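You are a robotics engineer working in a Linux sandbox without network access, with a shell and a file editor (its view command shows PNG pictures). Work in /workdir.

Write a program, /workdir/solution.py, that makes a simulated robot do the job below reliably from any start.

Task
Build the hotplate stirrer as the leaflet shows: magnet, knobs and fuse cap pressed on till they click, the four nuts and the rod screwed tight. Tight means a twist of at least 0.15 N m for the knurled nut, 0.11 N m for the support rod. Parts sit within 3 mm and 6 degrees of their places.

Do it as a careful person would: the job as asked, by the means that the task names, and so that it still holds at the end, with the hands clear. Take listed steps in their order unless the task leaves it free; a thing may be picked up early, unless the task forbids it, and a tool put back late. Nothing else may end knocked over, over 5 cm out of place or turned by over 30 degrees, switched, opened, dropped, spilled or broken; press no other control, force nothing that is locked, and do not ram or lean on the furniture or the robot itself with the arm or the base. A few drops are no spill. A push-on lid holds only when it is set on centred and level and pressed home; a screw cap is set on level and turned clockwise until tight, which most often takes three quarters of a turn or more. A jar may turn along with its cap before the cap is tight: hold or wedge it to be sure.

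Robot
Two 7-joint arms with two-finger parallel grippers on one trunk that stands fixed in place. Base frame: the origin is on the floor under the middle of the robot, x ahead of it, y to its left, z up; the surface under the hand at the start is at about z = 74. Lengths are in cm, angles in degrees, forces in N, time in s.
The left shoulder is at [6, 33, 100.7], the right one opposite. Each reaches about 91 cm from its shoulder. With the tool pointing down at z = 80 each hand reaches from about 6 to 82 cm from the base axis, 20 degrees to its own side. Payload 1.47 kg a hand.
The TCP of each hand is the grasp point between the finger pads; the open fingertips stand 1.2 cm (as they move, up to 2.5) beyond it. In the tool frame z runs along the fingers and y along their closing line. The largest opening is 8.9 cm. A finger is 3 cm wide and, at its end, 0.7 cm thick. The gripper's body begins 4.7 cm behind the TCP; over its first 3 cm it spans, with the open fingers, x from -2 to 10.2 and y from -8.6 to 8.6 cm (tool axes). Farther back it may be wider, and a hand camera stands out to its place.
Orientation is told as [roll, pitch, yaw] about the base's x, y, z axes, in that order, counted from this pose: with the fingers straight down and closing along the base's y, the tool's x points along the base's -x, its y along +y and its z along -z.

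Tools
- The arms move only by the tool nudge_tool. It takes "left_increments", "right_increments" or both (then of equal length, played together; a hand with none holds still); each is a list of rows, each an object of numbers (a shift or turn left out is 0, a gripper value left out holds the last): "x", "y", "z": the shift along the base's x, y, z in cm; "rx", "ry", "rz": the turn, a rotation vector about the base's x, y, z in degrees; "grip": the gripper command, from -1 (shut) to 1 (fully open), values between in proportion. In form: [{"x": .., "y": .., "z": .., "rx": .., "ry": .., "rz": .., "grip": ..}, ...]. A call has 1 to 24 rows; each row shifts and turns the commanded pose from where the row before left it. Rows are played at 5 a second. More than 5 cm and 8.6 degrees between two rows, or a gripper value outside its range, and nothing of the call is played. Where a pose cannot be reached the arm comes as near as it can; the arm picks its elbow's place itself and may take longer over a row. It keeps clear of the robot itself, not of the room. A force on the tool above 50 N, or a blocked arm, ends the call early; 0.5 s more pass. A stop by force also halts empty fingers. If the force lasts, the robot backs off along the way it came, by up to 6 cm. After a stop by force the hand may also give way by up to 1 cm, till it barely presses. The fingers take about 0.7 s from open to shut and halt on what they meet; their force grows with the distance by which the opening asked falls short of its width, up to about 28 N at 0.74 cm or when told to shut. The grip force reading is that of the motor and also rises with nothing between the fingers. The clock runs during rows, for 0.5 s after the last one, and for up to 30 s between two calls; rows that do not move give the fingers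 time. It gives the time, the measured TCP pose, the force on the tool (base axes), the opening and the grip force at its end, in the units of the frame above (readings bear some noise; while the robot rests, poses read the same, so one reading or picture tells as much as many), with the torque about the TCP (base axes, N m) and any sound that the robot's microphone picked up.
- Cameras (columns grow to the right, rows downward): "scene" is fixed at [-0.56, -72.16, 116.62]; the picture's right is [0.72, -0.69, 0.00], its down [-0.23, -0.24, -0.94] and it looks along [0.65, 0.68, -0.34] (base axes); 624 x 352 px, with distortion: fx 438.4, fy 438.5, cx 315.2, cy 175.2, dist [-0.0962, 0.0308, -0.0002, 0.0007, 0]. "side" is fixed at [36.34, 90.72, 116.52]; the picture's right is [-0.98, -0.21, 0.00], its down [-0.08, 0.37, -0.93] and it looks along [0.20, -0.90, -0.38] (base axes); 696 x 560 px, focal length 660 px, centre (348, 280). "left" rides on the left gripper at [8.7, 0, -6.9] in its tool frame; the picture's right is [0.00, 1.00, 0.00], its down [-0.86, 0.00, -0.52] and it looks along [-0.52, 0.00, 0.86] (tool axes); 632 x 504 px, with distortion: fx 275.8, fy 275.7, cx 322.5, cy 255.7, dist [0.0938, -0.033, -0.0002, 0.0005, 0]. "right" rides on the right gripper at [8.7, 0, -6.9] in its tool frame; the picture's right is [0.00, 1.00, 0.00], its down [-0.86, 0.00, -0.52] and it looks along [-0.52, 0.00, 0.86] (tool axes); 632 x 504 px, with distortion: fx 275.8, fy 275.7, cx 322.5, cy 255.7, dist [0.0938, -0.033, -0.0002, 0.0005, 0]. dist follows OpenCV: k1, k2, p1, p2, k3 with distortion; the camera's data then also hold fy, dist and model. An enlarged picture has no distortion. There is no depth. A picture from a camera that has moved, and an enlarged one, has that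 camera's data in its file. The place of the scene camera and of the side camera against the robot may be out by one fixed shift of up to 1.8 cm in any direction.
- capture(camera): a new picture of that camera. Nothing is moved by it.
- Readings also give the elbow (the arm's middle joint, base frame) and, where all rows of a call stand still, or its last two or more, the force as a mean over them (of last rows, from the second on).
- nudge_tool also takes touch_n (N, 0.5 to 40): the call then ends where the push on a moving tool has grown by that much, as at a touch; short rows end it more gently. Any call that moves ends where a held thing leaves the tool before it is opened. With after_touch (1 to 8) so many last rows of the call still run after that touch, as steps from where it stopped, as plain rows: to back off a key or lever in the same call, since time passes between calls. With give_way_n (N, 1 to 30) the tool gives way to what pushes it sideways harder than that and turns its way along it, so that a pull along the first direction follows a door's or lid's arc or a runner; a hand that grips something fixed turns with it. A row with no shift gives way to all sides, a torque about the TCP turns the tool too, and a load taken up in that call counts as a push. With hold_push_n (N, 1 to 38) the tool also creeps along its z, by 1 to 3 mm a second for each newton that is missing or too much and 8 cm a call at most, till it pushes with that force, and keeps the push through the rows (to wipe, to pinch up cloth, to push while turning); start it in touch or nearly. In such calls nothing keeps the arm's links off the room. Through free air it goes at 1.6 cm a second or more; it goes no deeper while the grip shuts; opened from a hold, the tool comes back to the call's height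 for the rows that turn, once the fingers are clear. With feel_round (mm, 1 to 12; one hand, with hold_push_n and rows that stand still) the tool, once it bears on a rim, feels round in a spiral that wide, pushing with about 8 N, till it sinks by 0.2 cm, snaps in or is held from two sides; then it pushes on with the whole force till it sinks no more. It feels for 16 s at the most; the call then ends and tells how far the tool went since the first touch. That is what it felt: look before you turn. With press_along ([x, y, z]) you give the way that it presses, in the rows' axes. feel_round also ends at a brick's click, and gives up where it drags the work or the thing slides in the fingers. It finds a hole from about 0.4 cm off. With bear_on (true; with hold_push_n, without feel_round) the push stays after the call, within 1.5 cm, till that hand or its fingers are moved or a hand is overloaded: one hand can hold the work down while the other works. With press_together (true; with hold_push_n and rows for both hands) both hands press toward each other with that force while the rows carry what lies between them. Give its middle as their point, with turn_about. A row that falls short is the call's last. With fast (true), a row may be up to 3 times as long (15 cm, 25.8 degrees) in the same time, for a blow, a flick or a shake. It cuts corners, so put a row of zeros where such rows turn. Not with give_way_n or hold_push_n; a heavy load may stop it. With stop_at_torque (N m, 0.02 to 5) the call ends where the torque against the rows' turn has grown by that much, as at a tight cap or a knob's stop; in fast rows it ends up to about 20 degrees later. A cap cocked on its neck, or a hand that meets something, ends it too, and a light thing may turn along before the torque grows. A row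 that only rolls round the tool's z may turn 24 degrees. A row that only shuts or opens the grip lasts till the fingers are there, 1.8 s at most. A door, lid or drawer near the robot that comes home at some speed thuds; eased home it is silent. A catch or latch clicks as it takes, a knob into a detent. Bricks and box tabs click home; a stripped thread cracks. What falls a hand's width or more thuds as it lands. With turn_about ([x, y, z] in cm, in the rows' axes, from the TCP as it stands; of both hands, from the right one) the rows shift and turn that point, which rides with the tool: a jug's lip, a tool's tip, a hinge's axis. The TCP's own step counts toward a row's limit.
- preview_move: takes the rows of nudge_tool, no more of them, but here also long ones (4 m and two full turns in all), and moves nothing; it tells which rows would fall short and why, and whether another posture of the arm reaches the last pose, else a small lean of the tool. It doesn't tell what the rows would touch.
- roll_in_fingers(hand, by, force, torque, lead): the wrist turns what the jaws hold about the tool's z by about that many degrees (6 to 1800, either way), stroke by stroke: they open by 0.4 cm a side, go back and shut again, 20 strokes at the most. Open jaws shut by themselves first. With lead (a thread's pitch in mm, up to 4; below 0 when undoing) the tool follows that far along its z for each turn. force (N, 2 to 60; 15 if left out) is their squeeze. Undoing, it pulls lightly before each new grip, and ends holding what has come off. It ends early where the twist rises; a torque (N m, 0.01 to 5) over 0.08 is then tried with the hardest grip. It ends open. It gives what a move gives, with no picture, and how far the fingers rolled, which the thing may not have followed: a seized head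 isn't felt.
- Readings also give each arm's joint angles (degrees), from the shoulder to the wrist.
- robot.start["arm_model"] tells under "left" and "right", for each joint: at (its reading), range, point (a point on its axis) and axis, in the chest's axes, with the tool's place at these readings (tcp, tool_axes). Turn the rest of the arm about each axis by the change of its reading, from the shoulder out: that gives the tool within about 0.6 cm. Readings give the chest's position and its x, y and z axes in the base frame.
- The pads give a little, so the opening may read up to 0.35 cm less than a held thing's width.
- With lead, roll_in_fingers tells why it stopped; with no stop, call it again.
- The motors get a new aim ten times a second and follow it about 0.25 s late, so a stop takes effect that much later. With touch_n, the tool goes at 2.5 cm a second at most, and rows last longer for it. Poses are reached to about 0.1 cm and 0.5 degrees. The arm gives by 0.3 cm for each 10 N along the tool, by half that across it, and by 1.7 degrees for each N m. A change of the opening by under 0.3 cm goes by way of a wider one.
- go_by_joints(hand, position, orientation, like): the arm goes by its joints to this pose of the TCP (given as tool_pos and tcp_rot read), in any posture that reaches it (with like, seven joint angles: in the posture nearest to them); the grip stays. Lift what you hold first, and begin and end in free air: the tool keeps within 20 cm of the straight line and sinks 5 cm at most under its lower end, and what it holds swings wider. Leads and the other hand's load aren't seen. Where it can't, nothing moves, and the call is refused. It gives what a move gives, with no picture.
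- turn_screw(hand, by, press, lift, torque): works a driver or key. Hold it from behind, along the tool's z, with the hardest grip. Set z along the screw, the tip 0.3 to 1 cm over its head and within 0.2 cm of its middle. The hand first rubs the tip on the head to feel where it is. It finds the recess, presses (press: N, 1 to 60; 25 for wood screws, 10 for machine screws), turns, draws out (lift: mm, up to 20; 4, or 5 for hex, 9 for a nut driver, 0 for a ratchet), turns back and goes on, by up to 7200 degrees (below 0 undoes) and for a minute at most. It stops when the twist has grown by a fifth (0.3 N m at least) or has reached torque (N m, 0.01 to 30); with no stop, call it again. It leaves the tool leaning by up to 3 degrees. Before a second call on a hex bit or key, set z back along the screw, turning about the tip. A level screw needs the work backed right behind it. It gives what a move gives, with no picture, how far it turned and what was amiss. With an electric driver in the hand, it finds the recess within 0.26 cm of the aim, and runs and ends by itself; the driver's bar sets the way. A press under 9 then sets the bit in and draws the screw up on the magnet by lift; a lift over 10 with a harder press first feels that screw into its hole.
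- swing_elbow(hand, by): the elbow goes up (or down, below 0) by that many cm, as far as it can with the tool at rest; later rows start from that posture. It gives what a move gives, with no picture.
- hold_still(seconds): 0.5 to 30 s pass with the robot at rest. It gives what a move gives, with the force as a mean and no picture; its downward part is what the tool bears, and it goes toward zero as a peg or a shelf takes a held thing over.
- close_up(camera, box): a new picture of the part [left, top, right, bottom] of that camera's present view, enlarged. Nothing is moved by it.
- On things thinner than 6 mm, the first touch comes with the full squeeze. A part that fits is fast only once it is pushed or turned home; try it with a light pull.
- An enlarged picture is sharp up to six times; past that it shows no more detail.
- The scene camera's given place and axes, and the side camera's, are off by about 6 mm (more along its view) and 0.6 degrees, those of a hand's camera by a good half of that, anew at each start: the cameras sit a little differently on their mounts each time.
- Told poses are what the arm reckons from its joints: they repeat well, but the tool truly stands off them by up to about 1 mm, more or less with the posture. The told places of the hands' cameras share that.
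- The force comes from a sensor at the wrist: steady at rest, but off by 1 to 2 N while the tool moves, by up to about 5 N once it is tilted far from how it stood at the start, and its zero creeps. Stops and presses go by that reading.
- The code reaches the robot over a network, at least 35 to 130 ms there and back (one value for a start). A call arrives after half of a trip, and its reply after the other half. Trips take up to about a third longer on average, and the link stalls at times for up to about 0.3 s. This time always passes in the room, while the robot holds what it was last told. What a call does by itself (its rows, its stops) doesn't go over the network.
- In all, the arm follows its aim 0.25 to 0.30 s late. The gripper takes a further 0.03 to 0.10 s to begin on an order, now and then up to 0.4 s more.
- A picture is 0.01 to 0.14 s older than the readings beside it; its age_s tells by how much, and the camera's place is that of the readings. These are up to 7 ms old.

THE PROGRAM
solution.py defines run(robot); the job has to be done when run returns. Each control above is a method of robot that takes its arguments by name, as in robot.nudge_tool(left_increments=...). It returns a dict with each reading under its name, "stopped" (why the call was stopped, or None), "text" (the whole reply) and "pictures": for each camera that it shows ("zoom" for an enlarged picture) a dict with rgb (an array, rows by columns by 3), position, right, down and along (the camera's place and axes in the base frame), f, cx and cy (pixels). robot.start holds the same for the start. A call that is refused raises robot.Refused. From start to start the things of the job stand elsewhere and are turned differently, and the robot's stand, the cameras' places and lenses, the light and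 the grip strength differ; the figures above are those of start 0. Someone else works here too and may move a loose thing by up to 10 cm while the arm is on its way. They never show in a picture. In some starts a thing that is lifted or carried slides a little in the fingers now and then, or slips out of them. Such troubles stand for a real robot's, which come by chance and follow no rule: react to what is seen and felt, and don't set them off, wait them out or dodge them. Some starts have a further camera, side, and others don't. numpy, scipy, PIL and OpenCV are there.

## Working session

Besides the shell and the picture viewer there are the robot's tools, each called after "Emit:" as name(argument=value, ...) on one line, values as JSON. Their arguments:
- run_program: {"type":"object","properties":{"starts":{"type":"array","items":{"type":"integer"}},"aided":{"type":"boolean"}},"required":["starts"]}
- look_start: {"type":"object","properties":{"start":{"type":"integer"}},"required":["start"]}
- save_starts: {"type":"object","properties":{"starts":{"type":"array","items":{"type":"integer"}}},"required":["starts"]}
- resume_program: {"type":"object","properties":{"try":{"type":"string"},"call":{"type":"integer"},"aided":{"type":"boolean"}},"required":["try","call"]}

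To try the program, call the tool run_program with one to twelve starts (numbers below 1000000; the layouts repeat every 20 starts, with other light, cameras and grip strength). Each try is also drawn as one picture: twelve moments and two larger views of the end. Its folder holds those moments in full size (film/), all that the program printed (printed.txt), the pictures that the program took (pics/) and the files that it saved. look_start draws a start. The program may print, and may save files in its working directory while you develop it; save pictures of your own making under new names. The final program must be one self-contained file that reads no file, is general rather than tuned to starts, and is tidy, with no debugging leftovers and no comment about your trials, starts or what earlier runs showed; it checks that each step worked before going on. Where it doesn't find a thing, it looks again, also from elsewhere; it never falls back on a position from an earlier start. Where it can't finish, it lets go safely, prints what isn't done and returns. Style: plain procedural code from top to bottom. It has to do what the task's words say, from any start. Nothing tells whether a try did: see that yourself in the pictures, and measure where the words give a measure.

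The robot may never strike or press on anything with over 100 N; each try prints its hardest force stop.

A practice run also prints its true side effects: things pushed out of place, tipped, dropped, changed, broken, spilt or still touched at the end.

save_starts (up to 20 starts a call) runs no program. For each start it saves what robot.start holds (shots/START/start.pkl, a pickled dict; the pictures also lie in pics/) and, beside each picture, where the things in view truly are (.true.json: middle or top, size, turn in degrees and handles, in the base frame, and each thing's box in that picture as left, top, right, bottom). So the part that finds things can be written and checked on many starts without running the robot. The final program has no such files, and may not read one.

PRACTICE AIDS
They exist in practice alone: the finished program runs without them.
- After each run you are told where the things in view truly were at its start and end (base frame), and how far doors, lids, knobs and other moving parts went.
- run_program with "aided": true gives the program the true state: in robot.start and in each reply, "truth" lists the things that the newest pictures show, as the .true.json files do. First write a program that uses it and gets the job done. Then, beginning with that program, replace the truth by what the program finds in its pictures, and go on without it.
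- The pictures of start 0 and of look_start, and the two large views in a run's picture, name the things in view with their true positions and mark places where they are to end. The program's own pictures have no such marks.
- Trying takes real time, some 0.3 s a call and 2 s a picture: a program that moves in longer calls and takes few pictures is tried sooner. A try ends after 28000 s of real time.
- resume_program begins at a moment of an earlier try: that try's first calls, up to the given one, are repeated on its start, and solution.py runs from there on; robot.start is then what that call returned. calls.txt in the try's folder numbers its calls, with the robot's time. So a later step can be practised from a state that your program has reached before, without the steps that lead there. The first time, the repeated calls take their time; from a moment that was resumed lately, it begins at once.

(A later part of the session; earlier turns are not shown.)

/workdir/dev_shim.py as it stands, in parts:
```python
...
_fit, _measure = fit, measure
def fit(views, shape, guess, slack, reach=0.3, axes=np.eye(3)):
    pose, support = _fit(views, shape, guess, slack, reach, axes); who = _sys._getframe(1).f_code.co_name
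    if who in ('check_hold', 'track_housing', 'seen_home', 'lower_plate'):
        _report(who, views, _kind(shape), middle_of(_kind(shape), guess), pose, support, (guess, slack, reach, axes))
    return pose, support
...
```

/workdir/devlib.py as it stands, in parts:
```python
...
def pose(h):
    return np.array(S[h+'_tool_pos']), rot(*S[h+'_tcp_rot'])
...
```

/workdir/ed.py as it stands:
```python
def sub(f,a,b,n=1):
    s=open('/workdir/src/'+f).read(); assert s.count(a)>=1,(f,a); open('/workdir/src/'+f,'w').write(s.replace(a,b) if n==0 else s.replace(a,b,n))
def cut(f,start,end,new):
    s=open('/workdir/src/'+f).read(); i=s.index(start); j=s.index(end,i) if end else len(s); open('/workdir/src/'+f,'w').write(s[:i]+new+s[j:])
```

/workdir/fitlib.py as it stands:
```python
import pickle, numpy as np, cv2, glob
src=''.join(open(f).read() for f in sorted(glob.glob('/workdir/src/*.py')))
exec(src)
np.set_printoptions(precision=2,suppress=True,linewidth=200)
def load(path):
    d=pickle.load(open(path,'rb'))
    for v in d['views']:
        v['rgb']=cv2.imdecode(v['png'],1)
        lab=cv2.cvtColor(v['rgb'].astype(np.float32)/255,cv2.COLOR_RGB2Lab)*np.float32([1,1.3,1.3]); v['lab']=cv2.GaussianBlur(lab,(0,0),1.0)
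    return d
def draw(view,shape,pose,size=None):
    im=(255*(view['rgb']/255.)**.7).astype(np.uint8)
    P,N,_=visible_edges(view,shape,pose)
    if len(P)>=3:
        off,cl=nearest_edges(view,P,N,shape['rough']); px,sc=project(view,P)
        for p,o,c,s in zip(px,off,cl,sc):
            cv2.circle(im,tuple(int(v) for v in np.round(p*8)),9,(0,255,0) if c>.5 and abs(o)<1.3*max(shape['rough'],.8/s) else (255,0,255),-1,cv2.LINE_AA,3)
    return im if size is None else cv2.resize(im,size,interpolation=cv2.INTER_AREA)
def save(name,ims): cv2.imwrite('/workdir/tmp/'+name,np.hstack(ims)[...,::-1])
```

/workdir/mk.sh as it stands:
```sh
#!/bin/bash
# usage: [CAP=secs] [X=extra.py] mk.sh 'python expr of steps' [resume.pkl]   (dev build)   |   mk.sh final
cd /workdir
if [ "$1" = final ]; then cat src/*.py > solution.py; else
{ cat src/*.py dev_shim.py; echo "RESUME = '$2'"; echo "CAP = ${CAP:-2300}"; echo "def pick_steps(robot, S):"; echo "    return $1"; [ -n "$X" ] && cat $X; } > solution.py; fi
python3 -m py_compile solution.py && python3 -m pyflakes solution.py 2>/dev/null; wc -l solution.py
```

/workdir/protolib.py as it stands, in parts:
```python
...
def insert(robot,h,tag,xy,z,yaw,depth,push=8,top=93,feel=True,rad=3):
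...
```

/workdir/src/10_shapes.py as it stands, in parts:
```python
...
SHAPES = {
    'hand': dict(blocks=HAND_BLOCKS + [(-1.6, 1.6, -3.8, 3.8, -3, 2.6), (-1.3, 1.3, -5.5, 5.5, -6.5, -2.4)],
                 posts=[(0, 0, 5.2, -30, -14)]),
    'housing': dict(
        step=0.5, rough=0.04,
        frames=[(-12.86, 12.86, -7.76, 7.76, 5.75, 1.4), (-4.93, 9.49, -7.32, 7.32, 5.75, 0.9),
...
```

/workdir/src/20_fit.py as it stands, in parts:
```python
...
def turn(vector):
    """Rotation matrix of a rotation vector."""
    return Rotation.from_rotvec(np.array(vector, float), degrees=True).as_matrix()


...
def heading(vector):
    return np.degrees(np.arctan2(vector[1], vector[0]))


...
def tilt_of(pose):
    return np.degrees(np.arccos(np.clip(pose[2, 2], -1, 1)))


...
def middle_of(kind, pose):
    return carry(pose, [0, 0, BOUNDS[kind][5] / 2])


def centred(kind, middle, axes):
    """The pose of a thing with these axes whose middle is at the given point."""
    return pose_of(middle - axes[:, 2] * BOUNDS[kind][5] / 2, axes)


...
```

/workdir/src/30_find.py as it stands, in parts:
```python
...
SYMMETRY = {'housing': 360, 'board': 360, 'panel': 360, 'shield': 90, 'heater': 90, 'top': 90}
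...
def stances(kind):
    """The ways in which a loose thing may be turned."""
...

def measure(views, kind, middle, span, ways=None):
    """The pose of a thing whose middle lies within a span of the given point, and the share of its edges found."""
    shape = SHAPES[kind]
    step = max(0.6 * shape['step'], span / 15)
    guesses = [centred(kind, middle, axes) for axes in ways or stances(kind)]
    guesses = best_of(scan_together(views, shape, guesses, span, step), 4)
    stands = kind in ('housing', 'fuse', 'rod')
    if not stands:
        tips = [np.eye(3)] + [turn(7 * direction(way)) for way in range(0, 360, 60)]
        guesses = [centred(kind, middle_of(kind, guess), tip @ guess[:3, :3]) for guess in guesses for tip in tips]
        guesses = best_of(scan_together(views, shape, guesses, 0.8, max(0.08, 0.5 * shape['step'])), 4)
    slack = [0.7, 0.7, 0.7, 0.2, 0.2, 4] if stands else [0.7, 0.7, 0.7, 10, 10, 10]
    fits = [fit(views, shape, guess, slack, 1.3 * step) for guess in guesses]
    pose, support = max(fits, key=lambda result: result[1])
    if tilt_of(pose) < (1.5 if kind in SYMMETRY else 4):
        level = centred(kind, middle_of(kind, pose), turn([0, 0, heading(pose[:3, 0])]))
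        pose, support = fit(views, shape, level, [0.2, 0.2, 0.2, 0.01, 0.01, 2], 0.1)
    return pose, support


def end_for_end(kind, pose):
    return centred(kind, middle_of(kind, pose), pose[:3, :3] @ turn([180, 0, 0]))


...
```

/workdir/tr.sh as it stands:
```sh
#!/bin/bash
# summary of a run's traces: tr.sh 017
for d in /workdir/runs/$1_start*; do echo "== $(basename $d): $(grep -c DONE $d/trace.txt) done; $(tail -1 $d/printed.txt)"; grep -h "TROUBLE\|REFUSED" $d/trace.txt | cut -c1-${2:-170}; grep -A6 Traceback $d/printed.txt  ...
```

View /workdir/tmp/m.png

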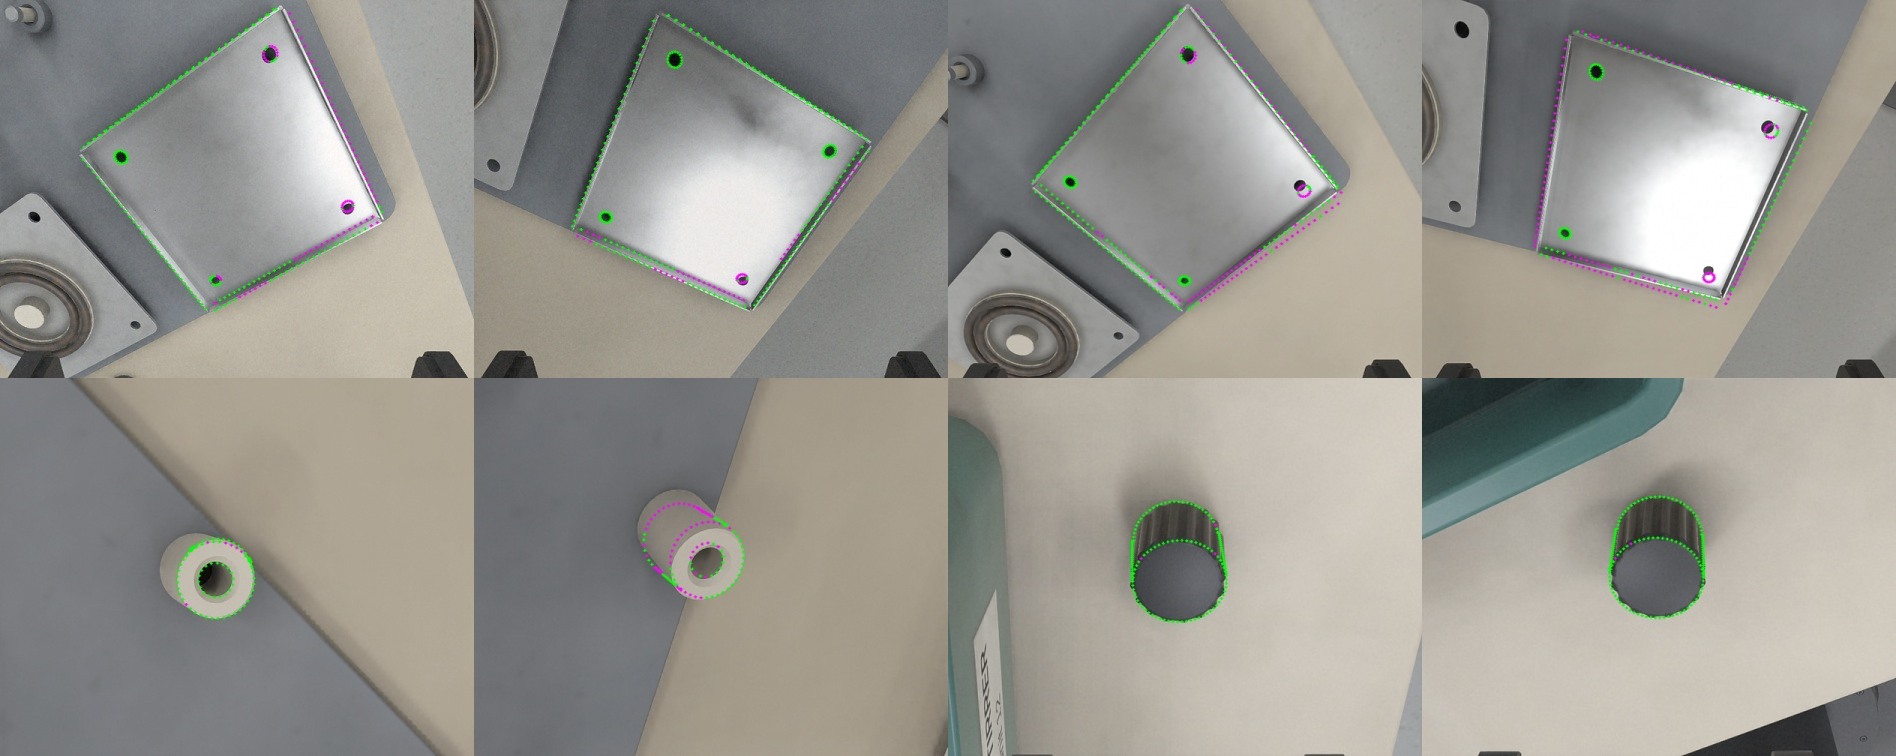

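```bash
cd /workdir; cat > tmp/t_all.py <<'EOF'
import sys; sys.path.insert(0,'/workdir')
from fitlib import *
pat=sys.argv[1:]
n=0
for f in sorted(sum([glob.glob('/workdir/runs/%s*/fits/*.pkl'%p) for p in pat],[])):
    d=pickle.load(open(f,'rb'))
    if d['tag']=='inspect' and d['truth'] and d['kind'] not in ('top','housing'):
        d=load(f); kind=d['kind']; pose,s=measure(d['views'],kind,d['guess'],2.0)
        if s<0.5: continue
        t=d['truth']; tt=t['tilt'] if t['tilt']<135 else 180-t['tilt']
        e=middle_of(kind,pose)-t['centre']; n+=1
        level = centred(kind, middle_of(kind, pose), turn([0, 0, heading(pose[:3, 0])]))
        lp,ls=fit(d['views'],SHAPES[kind],level,[0.4,0.4,0.4,0.01,0.01,2],0.25)
        if 0.1<tilt_of(pose)<30 or abs(tt-tilt_of(pose))>1.5: print(f[14:],kind,e,'tilt %.1f true %.0f s %.2f level s %.2f'%(tilt_of(pose),tt,s,ls),middle_of(kind,lp)-t['centre'])
print(n)
EOF
time python3 tmp/t_all.py 016 017 018 021 023
```

```text
017_start101/fits/024.pkl spacer [ 0.04 -0.15  0.32] tilt 93.5 true 90 s 0.76 level s 0.32 [ 0.11 -0.18  0.3 ]
017_start102/fits/003.pkl shield [-0.02  0.11 -0.07] tilt 2.6 true 0 s 0.73 level s 0.73 [-0.03  0.12 -0.06]
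017_start107/fits/022.pkl spacer [ 0.16 -0.01  0.02] tilt 94.3 true 90 s 0.73 level s 0.36 [0.12 0.02 0.09]
017_start115/fits/010.pkl board [-0.02 -0.01  0.12] tilt 7.7 true 8 s 0.77 level s 0.44 [-0.02 -0.01  0.07]
017_start115/fits/022.pkl panel [-0.03  0.03 -0.06] tilt 5.6 true 6 s 0.88 level s 0.32 [ 0.02  0.03 -0.08]
017_start115/fits/030.pkl red knob [0.04 0.08 0.05] tilt 18.2 true 18 s 0.95 level s 0.74 [ 0.06  0.07 -0.  ]
017_start115/fits/035.pkl blue knob [-0.    0.07  0.06] tilt 13.5 true 14 s 0.97 level s 0.84 [-0.05  0.02 -0.11]
018_start107/fits/003.pkl cap [ 0.11 -0.04  0.01] tilt 5.2 true 0 s 0.99 level s 0.97 [ 0.07 -0.02 -0.06]
023_start108/fits/001.pkl cap [0.03 0.02 0.14] tilt 83.4 true 89 s 0.89 level s 0.79 [-0.01  0.01  0.24]
023_start108/fits/008.pkl red knob [ 0.06 -0.18  0.09] tilt 14.8 true 15 s 0.99 level s 0.74 [ 0.1  -0.19 -0.09]
69
real	1m48.466s
user	1m48.753s
sys	0m3.082s
```

```bash
cd /workdir; python3 - <<'EOF'
from ed import *
cut('30_find.py', "    if tilt_of(pose) < (1.5 if kind in SYMMETRY else 4):", "def end_for_end", '''    if tilt_of(pose) < 25:
        level = centred(kind, middle_of(kind, pose), turn([0, 0, heading(pose[:3, 0])]))
        level, level_support = fit(views, shape, level, [0.3, 0.3, 0.3, 0.01, 0.01, 2], 0.1 if tilt_of(pose) < 1.5 else 0.25)
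        if tilt_of(pose) < (1.5 if kind in SYMMETRY else 4) or level_support > support - 0.05:
            return level, level_support
    return pose, support


''')
sub('30_find.py', "def measure(views, kind, middle, span, ways=None):", "def measure(views, kind, middle, span):")
sub('30_find.py', "for axes in ways or stances(kind)]", "for axes in stances(kind)]")
s=open('dev_shim.py').read()
s=s.replace("def measure(views, kind, middle, span, ways=None):\n    pose, support = _measure(views, kind, middle, span, ways)","def measure(views, kind, middle, span):\n    pose, support = _measure(views, kind, middle, span)")
open('dev_shim.py','w').write(s)
EOF
CAP=2600 ./mk.sh 'S'
```

```text
1873 solution.py
```

Emit:
run_program(starts=[120,121,122,123,124,125,126,127,128,129,130,133], aided=true)

```text
start 120: the program ran to its end; ended at 1554 s after 886 calls; force stops 0; side effects: none; picture: runs/024_start120/film.png
truly, at the start (base frame, cm): hotplate housing middle [55.9, 2.0, 78.7], turned -90.0 degrees; stirrer motor middle [70.4, -19.1, 76.6], turned -58.0 degrees; circuit board middle [58.5, -34.5, 77.3], turned -92.0 degrees; control panel middle [68.8, -33.1, 76.1], turned -86.0 degrees; fuse middle [50.0, 26.1, 76.2], turned -93.0 degrees; heat shield middle [46.2, 39.3, 76.7], turned -93.0 degrees; ceramic spacer middle [38.1, 8.0, 75.0], turned 150.0 degrees; ceramic spacer middle [51.7, -41.8, 75.6], turned 55.0 degrees; ceramic spacer middle [44.2, -24.5, 75.6], turned 11.0 degrees; ceramic spacer middle [43.4, -19.2, 75.6], turned 102.0 degrees; heater plate middle [63.2, 38.4, 76.9], turned -93.0 degrees; white top plate middle [62.2, 21.4, 77.4], turned -93.0 degrees; ring magnet middle [59.1, -19.9, 75.1], turned 150.0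 degrees; red knob middle [36.9, -6.4, 74.9], turned 82.0 degrees; blue knob middle [40.2, -29.3, 75.5], turned 4.0 degrees; fuse cap middle [49.8, 29.8, 75.6], turned 34.0 degrees
truly, at the end (base frame, cm): hotplate housing middle [48.0, 0.8, 78.7], turned -90.0 degrees; stirrer motor middle [50.1, 0.8, 77.4], turned -8.0 degrees; circuit board middle [38.9, 0.7, 79.5], turned -90.0 degrees; control panel middle [39.0, 0.8, 80.5], turned -90.0 degrees; fuse middle [59.3, -4.3, 81.4], turned -125.0 degrees; heat shield middle [50.1, 0.7, 80.3], turned 179.0 degrees; ceramic spacer middle [55.1, 5.8, 81.0], turned 151.0 degrees; ceramic spacer middle [45.1, -4.2, 81.0], turned 97.0 degrees; ceramic spacer middle [45.1, 5.8, 81.0], turned 48.0 degrees; ceramic spacer middle [55.0, -4.3, 81.0], turned 112.0 degrees; heater plate middle [50.0, 0.8, 82.7], turned 180.0 degrees; white top plate middle [49.9, 0.9, 82.6], turned -91.0 degrees; ring magnet middle [50.1, 0.8, 79.1], turned -179.0 degrees; red knob middle [38.3, 5.3, 81.1], turned -13.0 degrees; blue knob middle [38.3, -3.9, 81.1], turned -9.0 degrees; fuse cap middle [59.3, -4.3, 82.5], turned -3.0 degrees
setback: the spacer does not go into its seat
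setback: the top plate has left the hands
robot time 1554, real 4326, cpu 109, calls 886, MB 233

start 121: the program ran to its end; ended at 428 s after 200 calls; force stops 0; side effects: none; picture: runs/024_start121/film.png
truly, at the start (base frame, cm): hotplate housing middle [62.9, 8.1, 78.7], turned -94.0 degrees; stirrer motor middle [74.4, -7.1, 76.6], turned 146.0 degrees; circuit board middle [44.8, -13.5, 76.5], turned -1.0 degrees; control panel middle [70.4, -29.5, 76.1], turned -90.0 degrees; fuse middle [56.4, 31.0, 76.2], turned -89.0 degrees; heat shield middle [51.7, 44.0, 76.7], turned -89.0 degrees; ceramic spacer middle [53.8, -30.0, 75.6], turned -46.0 degrees; ceramic spacer middle [77.0, -18.6, 74.7], turned 91.0 degrees; ceramic spacer middle [55.3, -9.6, 75.6], turned 73.0 degrees; ceramic spacer middle [71.3, -14.8, 75.6], turned 130.0 degrees; heater plate middle [68.7, 44.2, 76.9], turned -89.0 degrees; white top plate middle [68.9, 27.2, 77.4], turned -89.0 degrees; ring magnet middle [88.3, -30.9, 74.5], turned 95.0 degrees; red knob middle [45.4, -22.1, 75.5], turned 91.0 degrees; blue knob middle [44.7, 4.8, 74.9], turned -22.0 degrees; fuse cap middle [41.9, 31.4, 75.0], turned 69.0 degrees
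truly, at the end (base frame, cm): hotplate housing middle [51.0, 6.9, 78.7], turned -93.0 degrees; stirrer motor middle [74.4, -7.1, 76.6], turned 146.0 degrees; circuit board middle [41.9, 7.3, 79.5], turned -93.0 degrees; control panel middle [70.4, -29.5, 76.1], turned -90.0 degrees; fuse middle [62.1, 1.3, 81.4], turned -108.0 degrees; heat shield middle [51.7, 44.0, 76.7], turned -89.0 degrees; ceramic spacer middle [53.8, -30.0, 75.6], turned -46.0 degrees; ceramic spacer middle [77.0, -18.6, 74.7], turned 91.0 degrees; ceramic spacer middle [55.3, -9.6, 75.6], turned 73.0 degrees; ceramic spacer middle [71.3, -14.8, 75.6], turned 130.0 degrees; heater plate middle [68.7, 44.2, 76.9], turned -89.0 degrees; white top plate middle [68.9, 27.2, 77.4], turned -89.0 degrees; ring magnet middle [88.3, -30.9, 74.5], turned 95.0 degrees; red knob middle [45.4, -22.1, 75.5], turned 91.0 degrees; blue knob middle [41.5, 18.6, 74.9], turned 8.0 degrees; fuse cap middle [41.9, 31.4, 75.0], turned 69.0 degrees
Stopped: no motor was found. Not done: motor, cap, panel, magnet, red knob, blue knob, shield, spacer, spacer, spacer, spacer, heater, nut, nut, nut, nut, top, rod
robot time 428, real 878, cpu 88, calls 200, MB 238

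start 122: the program ran to its end; ended at 1549 s after 878 calls; force stops 0; side effects: none; picture: runs/024_start122/film.png
truly, at the start (base frame, cm): hotplate housing middle [58.5, 1.6, 78.7], turned -92.0 degrees; stirrer motor middle [77.7, -15.2, 76.4], turned 97.0 degrees; circuit board middle [62.0, -33.5, 77.3], turned -90.0 degrees; control panel middle [71.6, -33.5, 76.1], turned -90.0 degrees; fuse middle [54.3, 27.4, 76.2], turned -88.0 degrees; heat shield middle [49.4, 40.3, 76.7], turned -88.0 degrees; ceramic spacer middle [44.2, -14.8, 75.6], turned -52.0 degrees; ceramic spacer middle [53.2, -39.1, 75.6], turned 89.0 degrees; ceramic spacer middle [44.1, -23.5, 75.6], turned -96.0 degrees; ceramic spacer middle [57.9, -14.1, 75.6], turned 95.0 degrees; heater plate middle [66.4, 40.8, 76.9], turned -88.0 degrees; white top plate middle [66.9, 23.8, 77.4], turned -88.0 degrees; ring magnet middle [73.6, -21.6, 75.1], turned 100.0 degrees; red knob middle [42.5, -33.6, 75.3], turned 96.0 degrees; blue knob middle [83.8, -31.3, 74.9], turned -170.0 degrees; fuse cap middle [88.8, 27.9, 75.0], turned 63.0 degrees
truly, at the end (base frame, cm): hotplate housing middle [50.6, 1.1, 78.7], turned -91.0 degrees; stirrer motor middle [52.8, 1.0, 77.4], turned 90.0 degrees; circuit board middle [41.5, 1.3, 79.5], turned -91.0 degrees; control panel middle [41.6, 1.3, 80.5], turned -91.0 degrees; fuse middle [61.8, -4.3, 81.4], turned -118.0 degrees; heat shield middle [52.7, 1.0, 80.3], turned -92.0 degrees; ceramic spacer middle [57.6, -4.1, 81.0], turned -51.0 degrees; ceramic spacer middle [47.8, 6.1, 81.0], turned 138.0 degrees; ceramic spacer middle [57.8, 5.8, 81.0], turned -71.0 degrees; ceramic spacer middle [47.6, -3.9, 81.0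], turned 110.0 degrees; heater plate middle [52.7, 0.9, 82.7], turned -91.0 degrees; white top plate middle [52.8, 1.1, 82.6], turned -92.0 degrees; ring magnet middle [52.8, 1.0, 79.1], turned 127.0 degrees; red knob middle [41.0, 5.9, 81.1], turned 55.0 degrees; blue knob middle [40.8, -3.3, 81.1], turned 69.0 degrees; fuse cap middle [61.8, -4.2, 82.5], turned 36.0 degrees
setback: the top plate has left the hands
setback: row 1 steps farther than a row can; nothing moved
robot time 1549, real 4116, cpu 105, calls 877, MB 227

start 123: the program ran to its end; ended at 1581 s after 869 calls; force stops 0; side effects: none; picture: runs/024_start123/film.png
truly, at the start (base frame, cm): hotplate housing middle [51.4, 13.4, 78.7], turned -89.0 degrees; stirrer motor middle [73.1, -15.9, 76.1], turned -104.0 degrees; circuit board middle [47.8, -17.3, 77.3], turned -17.0 degrees; control panel middle [65.5, -26.4, 75.8], turned -175.0 degrees; fuse middle [47.0, 37.4, 76.2], turned -89.0 degrees; heat shield middle [42.2, 50.2, 76.7], turned -89.0 degrees; ceramic spacer middle [49.5, -1.0, 75.6], turned -64.0 degrees; ceramic spacer middle [64.9, -6.8, 75.6], turned -69.0 degrees; ceramic spacer middle [32.3, -28.9, 74.7], turned -88.0 degrees; ceramic spacer middle [31.2, -3.2, 75.0], turned -16.0 degrees; heater plate middle [59.2, 50.7, 76.9], turned -89.0 degrees; white top plate middle [59.6, 33.7, 77.4], turned -89.0 degrees; ring magnet middle [40.3, -9.6, 75.1], turned -9.0 degrees; red knob middle [43.6, -3.0, 75.5], turned 66.0 degrees; blue knob middle [59.4, -1.6, 75.5], turned 59.0 degrees; fuse cap middle [36.7, 28.4, 75.6], turned 105.0 degrees
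truly, at the end (base frame, cm): hotplate housing middle [41.4, 13.3, 78.7], turned -88.0 degrees; stirrer motor middle [43.5, 13.4, 77.4], turned -50.0 degrees; circuit board middle [32.4, 13.0, 79.5], turned -88.0 degrees; control panel middle [32.5, 13.1, 80.5], turned -88.0 degrees; fuse middle [52.9, 8.7, 81.4], turned -124.0 degrees; heat shield middle [43.5, 13.3, 80.3], turned -178.0 degrees; ceramic spacer middle [38.4, 18.2, 81.0], turned -44.0 degrees; ceramic spacer middle [38.8, 8.2, 81.0], turned -48.0 degrees; ceramic spacer middle [48.6, 8.6, 81.0], turned -132.0 degrees; ceramic spacer middle [48.4, 18.4, 81.0], turned 24.0 degrees; heater plate middle [43.5, 13.3, 82.7], turned -178.0 degrees; white top plate middle [43.5, 13.3, 82.6], turned -88.0 degrees; ring magnet middle [43.5, 13.4, 79.1], turned 7.0 degrees; red knob middle [31.7, 17.6, 81.1], turned 7.0 degrees; blue knob middle [32.0, 8.4, 81.1], turned -1.0 degrees; fuse cap middle [52.9, 8.7, 82.5], turned 82.0 degrees
setback: the left arm did not get to [ 28. -29.  79.]
setback: the left arm did not get to [ 27. -29.  79.]
setback: it found no way there; nothing moved
setback: the left arm did not get to [ 29. -29.  80.]
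setback: the left arm did not get to [ 28. -29.  79.]
robot time 1581, real 4078, cpu 110, calls 868, MB 209

start 124: the program ran to its end; ended at 637 s after 362 calls; force stops 0; side effects: none; picture: runs/024_start124/film.png
truly, at the start (base frame, cm): hotplate housing middle [46.0, -3.0, 78.7], turned -90.0 degrees; stirrer motor middle [56.5, -19.5, 76.6], turned -90.0 degrees; circuit board middle [44.6, -48.3, 76.7], turned -140.0 degrees; control panel middle [65.0, -37.2, 75.5], turned 38.0 degrees; heat shield middle [37.8, 33.3, 76.7], turned -89.0 degrees; ceramic spacer middle [33.2, -37.5, 75.6], turned -123.0 degrees; ceramic spacer middle [49.3, -38.7, 75.6], turned 78.0 degrees; ceramic spacer middle [29.4, -33.1, 75.6], turned -139.0 degrees; ceramic spacer middle [62.6, -18.0, 74.7], turned -86.0 degrees; heater plate middle [54.8, 33.5, 76.9], turned -89.0 degrees; white top plate middle [55.0, 16.5, 77.4], turned -89.0 degrees; ring magnet middle [59.3, -26.0, 75.1], turned -108.0 degrees; red knob middle [46.5, -15.5, 75.5], turned -46.0 degrees; blue knob middle [28.1, -22.9, 75.4], turned 76.0 degrees; fuse cap middle [27.4, -5.8, 75.0], turned 114.0 degrees; knurled nut middle [29.7, -46.1, 75.1], turned 11.0 degrees
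truly, at the end (base frame, cm): hotplate housing middle [42.8, -3.6, 78.7], turned -90.0 degrees; stirrer motor middle [45.0, -3.7, 77.4], turned -85.0 degrees; circuit board middle [33.7, -3.6, 79.5], turned -90.0 degrees; control panel middle [33.8, -3.6, 80.5], turned -90.0 degrees; heat shield middle [37.7, 33.2, 76.7], turned -89.0 degrees; ceramic spacer middle [33.2, -37.5, 75.6], turned -123.0 degrees; ceramic spacer middle [49.3, -38.7, 75.6], turned 78.0 degrees; ceramic spacer middle [29.4, -33.1, 75.6], turned -139.0 degrees; ceramic spacer middle [62.6, -18.0, 74.7], turned -86.0 degrees; heater plate middle [54.7, 33.5, 76.9], turned -89.0 degrees; white top plate middle [55.0, 16.5, 77.4], turned -89.0 degrees; ring magnet middle [45.0, -3.7, 79.1], turned -75.0 degrees; red knob middle [33.1, 1.0, 81.1], turned -59.0 degrees; blue knob middle [28.1, -22.9, 75.4], turned 76.0 degrees; fuse cap middle [54.1, -8.6, 82.5], turned 82.0 degrees; knurled nut middle [29.7, -46.1, 75.1], turned 11.0 degrees
setback: the left arm did not get to [ 26. -23.  81.]
setback: it found no way there; nothing moved
setback: the left arm did not get to [ 26. -23.  80.]
setback: the left arm did not get to [ 26. -23.  81.]
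setback: it found no way there; nothing moved
setback: the left arm did not get to [ 26. -23.  81.]
setback: the left arm did not get to [ 26. -23.  81.]
setback: the left arm did not get to [ 26. -23.  81.]
setback: the left arm did not get to [ 26. -23.  81.]
setback: it found no way there; nothing moved
setback: the left arm did not get to [ 26. -23.  80.]
setback: the left arm did not get to [ 26. -23.  81.]
Stopped: the blue knob could not be built in. Not done: blue knob, shield, spacer, spacer, spacer, spacer, heater, nut, nut, nut, nut, top, rod
robot time 637, real 1393, cpu 95, calls 359, MB 231

start 125: the program ran to its end; ended at 1793 s after 956 calls; force stops 0; side effects: none; picture: runs/024_start125/film.png
truly, at the start (base frame, cm): hotplate housing middle [57.4, 2.3, 78.7], turned -84.0 degrees; stirrer motor middle [55.9, -14.2, 76.6], turned 68.0 degrees; circuit board middle [53.0, -43.4, 76.4], turned -13.0 degrees; control panel middle [71.9, -32.5, 75.5], turned 79.0 degrees; fuse middle [52.6, 26.5, 76.2], turned -89.0 degrees; heat shield middle [47.8, 39.4, 76.7], turned -89.0 degrees; ceramic spacer middle [35.9, -8.1, 75.0], turned 152.0 degrees; ceramic spacer middle [40.3, -13.8, 75.6], turned -68.0 degrees; ceramic spacer middle [70.8, -16.3, 75.6], turned 60.0 degrees; ceramic spacer middle [57.5, -27.3, 75.6], turned 176.0 degrees; heater plate middle [64.8, 39.7, 76.9], turned -89.0 degrees; white top plate middle [65.2, 22.7, 77.4], turned -89.0 degrees; ring magnet middle [64.7, -21.1, 75.1], turned -13.0 degrees; red knob middle [36.1, -26.7, 74.9], turned 145.0 degrees; blue knob middle [44.2, -30.5, 75.5], turned -114.0 degrees; fuse cap middle [39.1, 24.4, 75.3], turned 76.0 degrees
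truly, at the end (base frame, cm): hotplate housing middle [49.5, 3.0, 78.7], turned -85.0 degrees; stirrer motor middle [51.7, 3.2, 77.4], turned 100.0 degrees; circuit board middle [40.6, 2.1, 79.5], turned -85.0 degrees; control panel middle [40.7, 2.1, 80.5], turned -84.0 degrees; fuse middle [61.3, -1.0, 81.4], turned -115.0 degrees; heat shield middle [51.7, 3.2, 80.3], turned -175.0 degrees; ceramic spacer middle [56.2, 8.7, 81.0], turned -173.0 degrees; ceramic spacer middle [57.1, -1.4, 81.0], turned -63.0 degrees; ceramic spacer middle [47.1, -2.2, 81.0], turned 85.0 degrees; ceramic spacer middle [46.2, 7.7, 81.0], turned -140.0 degrees; heater plate middle [51.6, 3.2, 82.7], turned -85.0 degrees; white top plate middle [51.5, 5.3, 83.2], turned -85.0 degrees; ring magnet middle [51.7, 3.2, 79.1], turned 15.0 degrees; red knob middle [39.5, 6.6, 81.1], turned -125.0 degrees; blue knob middle [40.4, -2.5, 81.1], turned -151.0 degrees; fuse cap middle [61.3, -0.9, 82.5], turned -93.0 degrees
setback: the housing is not where it was
setback: the cap has left the fingers
setback: the right arm did not get to [34. 23. 79.]
setback: the fingers missed the panel
setback: the top plate has left the hands
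setback: the hands have no room at the top plate
setback: the hands have no room at the top plate
setback: the hands have no room at the top plate
setback: the hands have no room at the top plate
setback: the hands have no room at the top plate
setback: the hands have no room at the top plate
setback: the hands have no room at the top plate
setback: the hands have no room at the top plate
setback: the hands have no room at the top plate
setback: the hands have no room at the top plate
setback: the top plate has left the hands
Stopped: the top could not be built in. Not done: top, rod
robot time 1793, real 4329, cpu 184, calls 956, MB 233

start 126: the program ran to its end; ended at 566 s after 330 calls; force stops 0; side effects: none; picture: runs/024_start126/film.png
truly, at the start (base frame, cm): hotplate housing middle [61.1, 7.3, 78.7], turned -92.0 degrees; stirrer motor middle [66.8, -14.4, 76.6], turned -35.0 degrees; circuit board middle [65.9, -31.2, 77.3], turned -114.0 degrees; control panel middle [80.9, -27.6, 75.1], turned 119.0 degrees; fuse middle [57.7, 31.9, 76.2], turned -88.0 degrees; heat shield middle [52.8, 44.8, 76.7], turned -88.0 degrees; ceramic spacer middle [77.9, 7.0, 75.0], turned -30.0 degrees; ceramic spacer middle [49.0, -8.2, 75.6], turned 34.0 degrees; ceramic spacer middle [53.6, -32.5, 75.6], turned 145.0 degrees; ceramic spacer middle [51.2, -23.6, 75.6], turned -178.0 degrees; heater plate middle [69.8, 45.3, 76.9], turned -88.0 degrees; white top plate middle [70.3, 28.3, 77.4], turned -88.0 degrees; ring magnet middle [57.4, -17.7, 75.1], turned -88.0 degrees; red knob middle [40.6, -9.1, 74.9], turned 111.0 degrees; blue knob middle [65.7, -5.8, 75.5], turned -165.0 degrees; fuse cap middle [42.1, 37.9, 75.0], turned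 163.0 degrees
truly, at the end (base frame, cm): hotplate housing middle [61.1, 7.3, 78.7], turned -92.0 degrees; stirrer motor middle [63.4, 7.2, 77.5], turned -16.0 degrees; circuit board middle [52.1, 7.7, 79.5], turned -92.0 degrees; control panel middle [80.9, -27.6, 75.1], turned 119.0 degrees; fuse middle [72.3, 1.9, 81.4], turned -88.0 degrees; heat shield middle [52.8, 44.8, 76.7], turned -88.0 degrees; ceramic spacer middle [77.9, 7.0, 75.0], turned -30.0 degrees; ceramic spacer middle [49.0, -8.2, 75.6], turned 34.0 degrees; ceramic spacer middle [53.6, -32.5, 75.6], turned 145.0 degrees; ceramic spacer middle [51.2, -23.6, 75.6], turned -178.0 degrees; heater plate middle [69.8, 45.3, 76.9], turned -88.0 degrees; white top plate middle [70.3, 28.3, 77.4], turned -88.0 degrees; ring magnet middle [57.4, -17.7, 75.1], turned -88.0 degrees; red knob middle [40.6, -9.1, 74.9], turned 111.0 degrees; blue knob middle [65.7, -5.8, 75.5], turned -165.0 degrees; fuse cap middle [49.5, 32.9, 75.6], turned 99.0 degrees
setback: the fingers missed the nut
Stopped: the cap could not be built in. Not done: cap, panel, magnet, red knob, blue knob, shield, spacer, spacer, spacer, spacer, heater, nut, nut, nut, nut, top, rod
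robot time 566, real 1208, cpu 81, calls 330, MB 226

start 127: the program ran to its end; ended at 1524 s after 834 calls; force stops 0; side effects: none; picture: runs/024_start127/film.png
truly, at the start (base frame, cm): hotplate housing middle [67.1, -7.4, 78.7], turned -89.0 degrees; stirrer motor middle [76.5, -24.5, 76.6], turned -90.0 degrees; circuit board middle [67.1, -51.0, 76.9], turned 93.0 degrees; control panel middle [83.4, -45.6, 75.2], turned 68.0 degrees; fuse middle [58.8, 15.8, 76.2], turned -88.0 degrees; heat shield middle [53.9, 28.7, 76.7], turned -88.0 degrees; ceramic spacer middle [51.7, -21.6, 75.6], turned 19.0 degrees; ceramic spacer middle [83.4, -32.2, 74.7], turned 94.0 degrees; ceramic spacer middle [78.3, -32.3, 75.6], turned 72.0 degrees; ceramic spacer middle [56.1, -18.6, 75.0], turned 140.0 degrees; heater plate middle [70.9, 29.2, 76.9], turned -88.0 degrees; white top plate middle [71.4, 12.2, 77.4], turned -88.0 degrees; ring magnet middle [71.8, -30.9, 75.1], turned -7.0 degrees; red knob middle [47.9, -43.9, 75.3], turned 91.0 degrees; blue knob middle [59.0, -50.2, 75.5], turned 131.0 degrees; fuse cap middle [50.3, -12.5, 75.0], turned -45.0 degrees
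truly, at the end (base frame, cm): hotplate housing middle [55.1, -11.0, 78.7], turned -89.0 degrees; stirrer motor middle [57.3, -11.0, 77.4], turned -79.0 degrees; circuit board middle [46.0, -11.2, 79.5], turned -89.0 degrees; control panel middle [46.1, -11.2, 80.5], turned -89.0 degrees; fuse middle [66.5, -15.8, 81.4], turned -105.0 degrees; heat shield middle [57.3, -11.1, 80.3], turned -179.0 degrees; ceramic spacer middle [62.4, -16.0, 81.0], turned 31.0 degrees; ceramic spacer middle [52.4, -16.1, 81.0], turned 144.0 degrees; ceramic spacer middle [52.2, -6.1, 81.0], turned 162.0 degrees; ceramic spacer middle [62.1, -6.0, 81.0], turned 148.0 degrees; heater plate middle [57.3, -11.0, 82.7], turned -89.0 degrees; white top plate middle [57.3, -11.0, 82.6], turned -88.0 degrees; ring magnet middle [57.3, -11.0, 79.1], turned 10.0 degrees; red knob middle [45.3, -6.6, 81.1], turned 176.0 degrees; blue knob middle [45.5, -15.8, 81.1], turned 152.0 degrees; fuse cap middle [66.5, -15.8, 82.5], turned -58.0 degrees
robot time 1524, real 4144, cpu 100, calls 834, MB 210

start 128: the program ran to its end; ended at 1800 s after 958 calls; force stops 0; side effects: none; picture: runs/024_start128/film.png
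truly, at the start (base frame, cm): hotplate housing middle [57.8, 2.6, 78.7], turned -84.0 degrees; stirrer motor middle [67.2, -16.7, 76.6], turned -76.0 degrees; circuit board middle [66.8, -41.2, 76.9], turned -72.0 degrees; control panel middle [85.7, -32.3, 75.0], turned -102.0 degrees; fuse middle [61.0, 25.5, 76.2], turned -90.0 degrees; heat shield middle [56.5, 38.5, 76.7], turned -90.0 degrees; ceramic spacer middle [74.6, 7.5, 75.0], turned 82.0 degrees; ceramic spacer middle [77.5, -25.9, 75.6], turned 136.0 degrees; ceramic spacer middle [56.9, -23.9, 75.6], turned -70.0 degrees; ceramic spacer middle [45.7, -18.4, 75.0], turned 158.0 degrees; heater plate middle [73.5, 38.5, 76.9], turned -90.0 degrees; white top plate middle [73.5, 21.5, 77.4], turned -90.0 degrees; ring magnet middle [75.7, -16.9, 75.1], turned 119.0 degrees; red knob middle [82.6, -16.6, 75.2], turned 78.0 degrees; blue knob middle [49.2, -32.9, 75.5], turned 147.0 degrees; fuse cap middle [46.9, 27.5, 75.0], turned -81.0 degrees
truly, at the end (base frame, cm): hotplate housing middle [56.1, 3.8, 78.7], turned -86.0 degrees; stirrer motor middle [58.3, 4.0, 77.4], turned -84.0 degrees; circuit board middle [47.1, 3.2, 79.5], turned -86.0 degrees; control panel middle [47.2, 3.2, 80.5], turned -87.0 degrees; fuse middle [67.8, -0.5, 81.4], turned -113.0 degrees; heat shield middle [58.3, 3.9, 80.3], turned -87.0 degrees; ceramic spacer middle [52.9, 8.7, 81.0], turned -153.0 degrees; ceramic spacer middle [63.6, -0.8, 81.0], turned -57.0 degrees; ceramic spacer middle [62.9, 9.1, 81.0], turned -158.0 degrees; heater plate middle [58.2, 3.8, 82.7], turned -87.0 degrees; white top plate middle [58.0, 3.9, 82.6], turned -87.0 degrees; ring magnet middle [58.3, 4.0, 79.1], turned 132.0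 degrees; red knob middle [46.2, 7.8, 81.1], turned 105.0 degrees; blue knob middle [46.8, -1.4, 81.1], turned 139.0 degrees; fuse cap middle [67.7, -0.5, 82.5], turned 64.0 degrees; knurled nut middle [62.9, 9.2, 82.7], turned -148.0 degrees
setback: the top plate has left the hands
setback: the top plate has left the hands
robot time 1800, real 4673, cpu 118, calls 958, MB 228

start 129: the program ran to its end; ended at 1608 s after 921 calls; force stops 0; side effects: none; picture: runs/024_start129/film.png
truly, at the start (base frame, cm): hotplate housing middle [56.2, 2.6, 78.7], turned -87.0 degrees; stirrer motor middle [77.0, -25.8, 76.1], turned 32.0 degrees; circuit board middle [51.6, -37.4, 77.0], turned -173.0 degrees; control panel middle [66.6, -33.5, 76.1], turned -90.0 degrees; fuse middle [51.9, 25.7, 76.2], turned -85.0 degrees; heat shield middle [46.3, 38.3, 76.7], turned -85.0 degrees; ceramic spacer middle [66.4, -12.5, 75.6], turned 163.0 degrees; ceramic spacer middle [54.0, -19.3, 75.6], turned -18.0 degrees; ceramic spacer middle [39.5, -12.8, 75.6], turned -101.0 degrees; ceramic spacer middle [46.9, -28.1, 75.6], turned -15.0 degrees; heater plate middle [63.2, 39.8, 76.9], turned -85.0 degrees; white top plate middle [64.7, 22.8, 77.4], turned -85.0 degrees; ring magnet middle [72.1, -15.1, 75.0], turned -76.0 degrees; red knob middle [38.9, 4.9, 74.9], turned -165.0 degrees; blue knob middle [61.5, -16.1, 75.5], turned 44.0 degrees; fuse cap middle [46.4, 21.1, 75.6], turned 149.0 degrees
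truly, at the end (base frame, cm): hotplate housing middle [49.3, 2.3, 78.7], turned -88.0 degrees; stirrer motor middle [51.5, 2.5, 77.4], turned 58.0 degrees; circuit board middle [40.3, 2.0, 79.5], turned -88.0 degrees; control panel middle [40.4, 2.0, 80.5], turned -88.0 degrees; fuse middle [60.8, -2.2, 81.4], turned -107.0 degrees; heat shield middle [51.5, 2.3, 80.3], turned -88.0 degrees; ceramic spacer middle [46.7, -2.7, 81.0], turned 171.0 degrees; ceramic spacer middle [46.3, 7.3, 81.0], turned 11.0 degrees; ceramic spacer middle [56.3, 7.6, 81.0], turned -78.0 degrees; ceramic spacer middle [56.6, -2.3, 81.0], turned 11.0 degrees; heater plate middle [51.3, 2.4, 82.7], turned -88.0 degrees; white top plate middle [51.5, 2.4, 82.6], turned -88.0 degrees; ring magnet middle [51.5, 2.5, 79.1], turned -51.0 degrees; red knob middle [39.5, 6.6, 81.1], turned 123.0 degrees; blue knob middle [39.9, -2.6, 81.1], turned -18.0 degrees; fuse cap middle [60.8, -2.2, 82.5], turned 134.0 degrees
setback: the rod does not get tight
robot time 1608, real 4321, cpu 104, calls 921, MB 211

start 130: the program ran to its end; ended at 1608 s after 879 calls; force stops 0; side effects: none; picture: runs/024_start130/film.png
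truly, at the start (base frame, cm): hotplate housing middle [54.7, -8.1, 78.7], turned -89.0 degrees; stirrer motor middle [42.4, -24.0, 76.6], turned 170.0 degrees; circuit board middle [62.0, -45.0, 77.3], turned -46.0 degrees; control panel middle [76.0, -40.9, 75.0], turned 79.0 degrees; fuse middle [51.7, 14.5, 76.2], turned -90.0 degrees; heat shield middle [47.2, 27.5, 76.7], turned -90.0 degrees; ceramic spacer middle [53.4, -28.2, 75.6], turned -118.0 degrees; ceramic spacer middle [37.2, -0.6, 75.0], turned 31.0 degrees; ceramic spacer middle [51.1, -21.6, 75.6], turned 133.0 degrees; ceramic spacer middle [73.2, -29.5, 74.7], turned 85.0 degrees; heater plate middle [64.2, 27.4, 76.9], turned -90.0 degrees; white top plate middle [64.2, 10.4, 77.4], turned -90.0 degrees; ring magnet middle [63.7, -23.4, 75.1], turned 140.0 degrees; red knob middle [35.9, -6.7, 74.9], turned 176.0 degrees; blue knob middle [36.2, -48.6, 74.9], turned -40.0 degrees; fuse cap middle [46.8, 38.3, 75.0], turned 112.0 degrees
truly, at the end (base frame, cm): hotplate housing middle [45.5, -9.5, 78.7], turned -89.0 degrees; stirrer motor middle [47.7, -9.4, 77.4], turned 157.0 degrees; circuit board middle [36.5, -9.7, 79.5], turned -89.0 degrees; control panel middle [36.6, -9.7, 80.5], turned -89.0 degrees; fuse middle [57.0, -14.3, 81.4], turned -118.0 degrees; heat shield middle [47.7, -9.6, 80.3], turned -89.0 degrees; ceramic spacer middle [42.6, -4.6, 81.0], turned -89.0 degrees; ceramic spacer middle [52.6, -4.4, 81.0], turned 1.0 degrees; ceramic spacer middle [52.8, -14.4, 81.0], turned 143.0 degrees; ceramic spacer middle [42.7, -14.6, 81.0], turned -63.0 degrees; heater plate middle [47.8, -9.5, 82.7], turned -89.0 degrees; white top plate middle [47.7, -9.4, 82.6],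 turned -89.0 degrees; ring magnet middle [47.7, -9.4, 79.1], turned 162.0 degrees; red knob middle [35.8, -5.1, 81.1], turned 91.0 degrees; blue knob middle [36.0, -14.3, 81.1], turned -45.0 degrees; fuse cap middle [57.0, -14.3, 82.5], turned 65.0 degrees
setback: the fingers missed the spacer
robot time 1608, real 4155, cpu 105, calls 879, MB 224

start 133: the program ran to its end; ended at 1434 s after 811 calls; force stops 0; side effects: none; picture: runs/024_start133/film.png
truly, at the start (base frame, cm): hotplate housing middle [62.2, -2.3, 78.7], turned 94.0 degrees; stirrer motor middle [81.3, 2.8, 76.1], turned 174.0 degrees; circuit board middle [67.0, -38.5, 77.3], turned -90.0 degrees; control panel middle [76.6, -38.5, 76.1], turned -90.0 degrees; fuse middle [60.8, 21.0, 76.2], turned -86.0 degrees; heat shield middle [55.3, 33.7, 76.7], turned -86.0 degrees; ceramic spacer middle [54.3, -40.6, 75.6], turned 140.0 degrees; ceramic spacer middle [92.3, -35.4, 75.0], turned 93.0 degrees; ceramic spacer middle [60.6, -13.7, 75.0], turned -130.0 degrees; ceramic spacer middle [80.5, -21.9, 75.6], turned 44.0 degrees; heater plate middle [72.3, 34.9, 76.9], turned -86.0 degrees; white top plate middle [73.6, 18.0, 77.4], turned -86.0 degrees; ring magnet middle [60.4, -22.0, 75.1], turned 121.0 degrees; red knob middle [73.5, -19.0, 75.5], turned 38.0 degrees; blue knob middle [50.6, -35.6, 75.5], turned 169.0 degrees; fuse cap middle [63.9, 13.7, 75.6], turned -123.0 degrees
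truly, at the end (base frame, cm): hotplate housing middle [55.9, -4.3, 78.7], turned 92.0 degrees; stirrer motor middle [53.8, -4.3, 77.4], turned -165.0 degrees; circuit board middle [64.9, -4.0, 79.5], turned 92.0 degrees; control panel middle [64.7, -4.0, 80.5], turned 92.0 degrees; fuse middle [44.4, 0.3, 81.4], turned -120.0 degrees; heat shield middle [53.8, -4.3, 80.3], turned -88.0 degrees; ceramic spacer middle [48.9, -9.4, 81.0], turned 170.0 degrees; ceramic spacer middle [58.6, 0.9, 81.0], turned 104.0 degrees; ceramic spacer middle [48.5, 0.5, 81.0], turned -107.0 degrees; ceramic spacer middle [58.9, -9.2, 81.0], turned -2.0 degrees; heater plate middle [53.7, -4.3, 82.7], turned -88.0 degrees; white top plate middle [53.8, -4.4, 82.6], turned -88.0 degrees; ring magnet middle [53.8, -4.3, 79.1], turned 144.0 degrees; red knob middle [65.6, -8.5, 81.1], turned 111.0 degrees; blue knob middle [65.3, 0.6, 81.1], turned 139.0 degrees; fuse cap middle [44.4, 0.4, 82.5], turned -94.0 degrees
robot time 1434, real 3785, cpu 104, calls 811, MB 224
```

```bash
cd /workdir
./tr.sh 024 150 | grep -v "did not get\|no way there\|no room at"; df -h /workdir | tail -1
```

```text
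== 024_start120: 20 done; robot time 1554, real 4326, cpu 109, calls 886, MB 233
[382 651 1575] TROUBLE in build_in RuntimeError('the spacer does not go into its seat')
[783 1358 3754] TROUBLE in build_in RuntimeError('the top plate has left the hands')
== 024_start121: 2 done; robot time 428, real 878, cpu 88, calls 200, MB 238
[199 415 857] TROUBLE in build_in LookupError('no motor was found')
== 024_start122: 20 done; robot time 1549, real 4116, cpu 105, calls 877, MB 227
[743 1308 3445] TROUBLE in build_in RuntimeError('the top plate has left the hands')
[763 1338 3520] REFUSED nudge_tool row 1 steps farther than a row can; nothing moved
[766 1345 3540] TROUBLE in build_in Refused('row 1 steps farther than a row can; nothing moved')
== 024_start123: 20 done; robot time 1581, real 4078, cpu 110, calls 868, MB 209
== 024_start124: 7 done; robot time 637, real 1393, cpu 95, calls 359, MB 231
== 024_start125: 18 done; robot time 1793, real 4329, cpu 184, calls 956, MB 233
[134 262 528] TROUBLE in build_in RuntimeError('the housing is not where it was')
[220 412 874] TROUBLE in build_in RuntimeError('the cap has left the fingers')
[327 628 1276] TROUBLE in build_in RuntimeError('the fingers missed the panel')
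[879 1633 4023] TROUBLE in build_in RuntimeError('the top plate has left the hands')
[955 1788 4322] TROUBLE in build_in RuntimeError('the top plate has left the hands')
== 024_start126: 3 done; robot time 566, real 1208, cpu 81, calls 330, MB 226
[52 132 280] TROUBLE in set_housing RuntimeError('the fingers missed the nut')
== 024_start127: 20 done; robot time 1524, real 4144, cpu 100, calls 834, MB 210
== 024_start128: 20 done; robot time 1800, real 4673, cpu 118, calls 958, MB 228
[809 1500 3932] TROUBLE in build_in RuntimeError('the top plate has left the hands')
[852 1585 4079] TROUBLE in build_in RuntimeError('the top plate has left the hands')
== 024_start129: 20 done; robot time 1608, real 4321, cpu 104, calls 921, MB 211
[871 1506 4041] TROUBLE in build_in RuntimeError('the rod does not get tight')
== 024_start130: 20 done; robot time 1608, real 4155, cpu 105, calls 879, MB 224
[414 713 1577] TROUBLE in build_in RuntimeError('the fingers missed the spacer')
== 024_start133: 20 done; robot time 1434, real 3785, cpu 104, calls 811, MB 224
/dev/vda        252G  3.8G   78G   5% /
```

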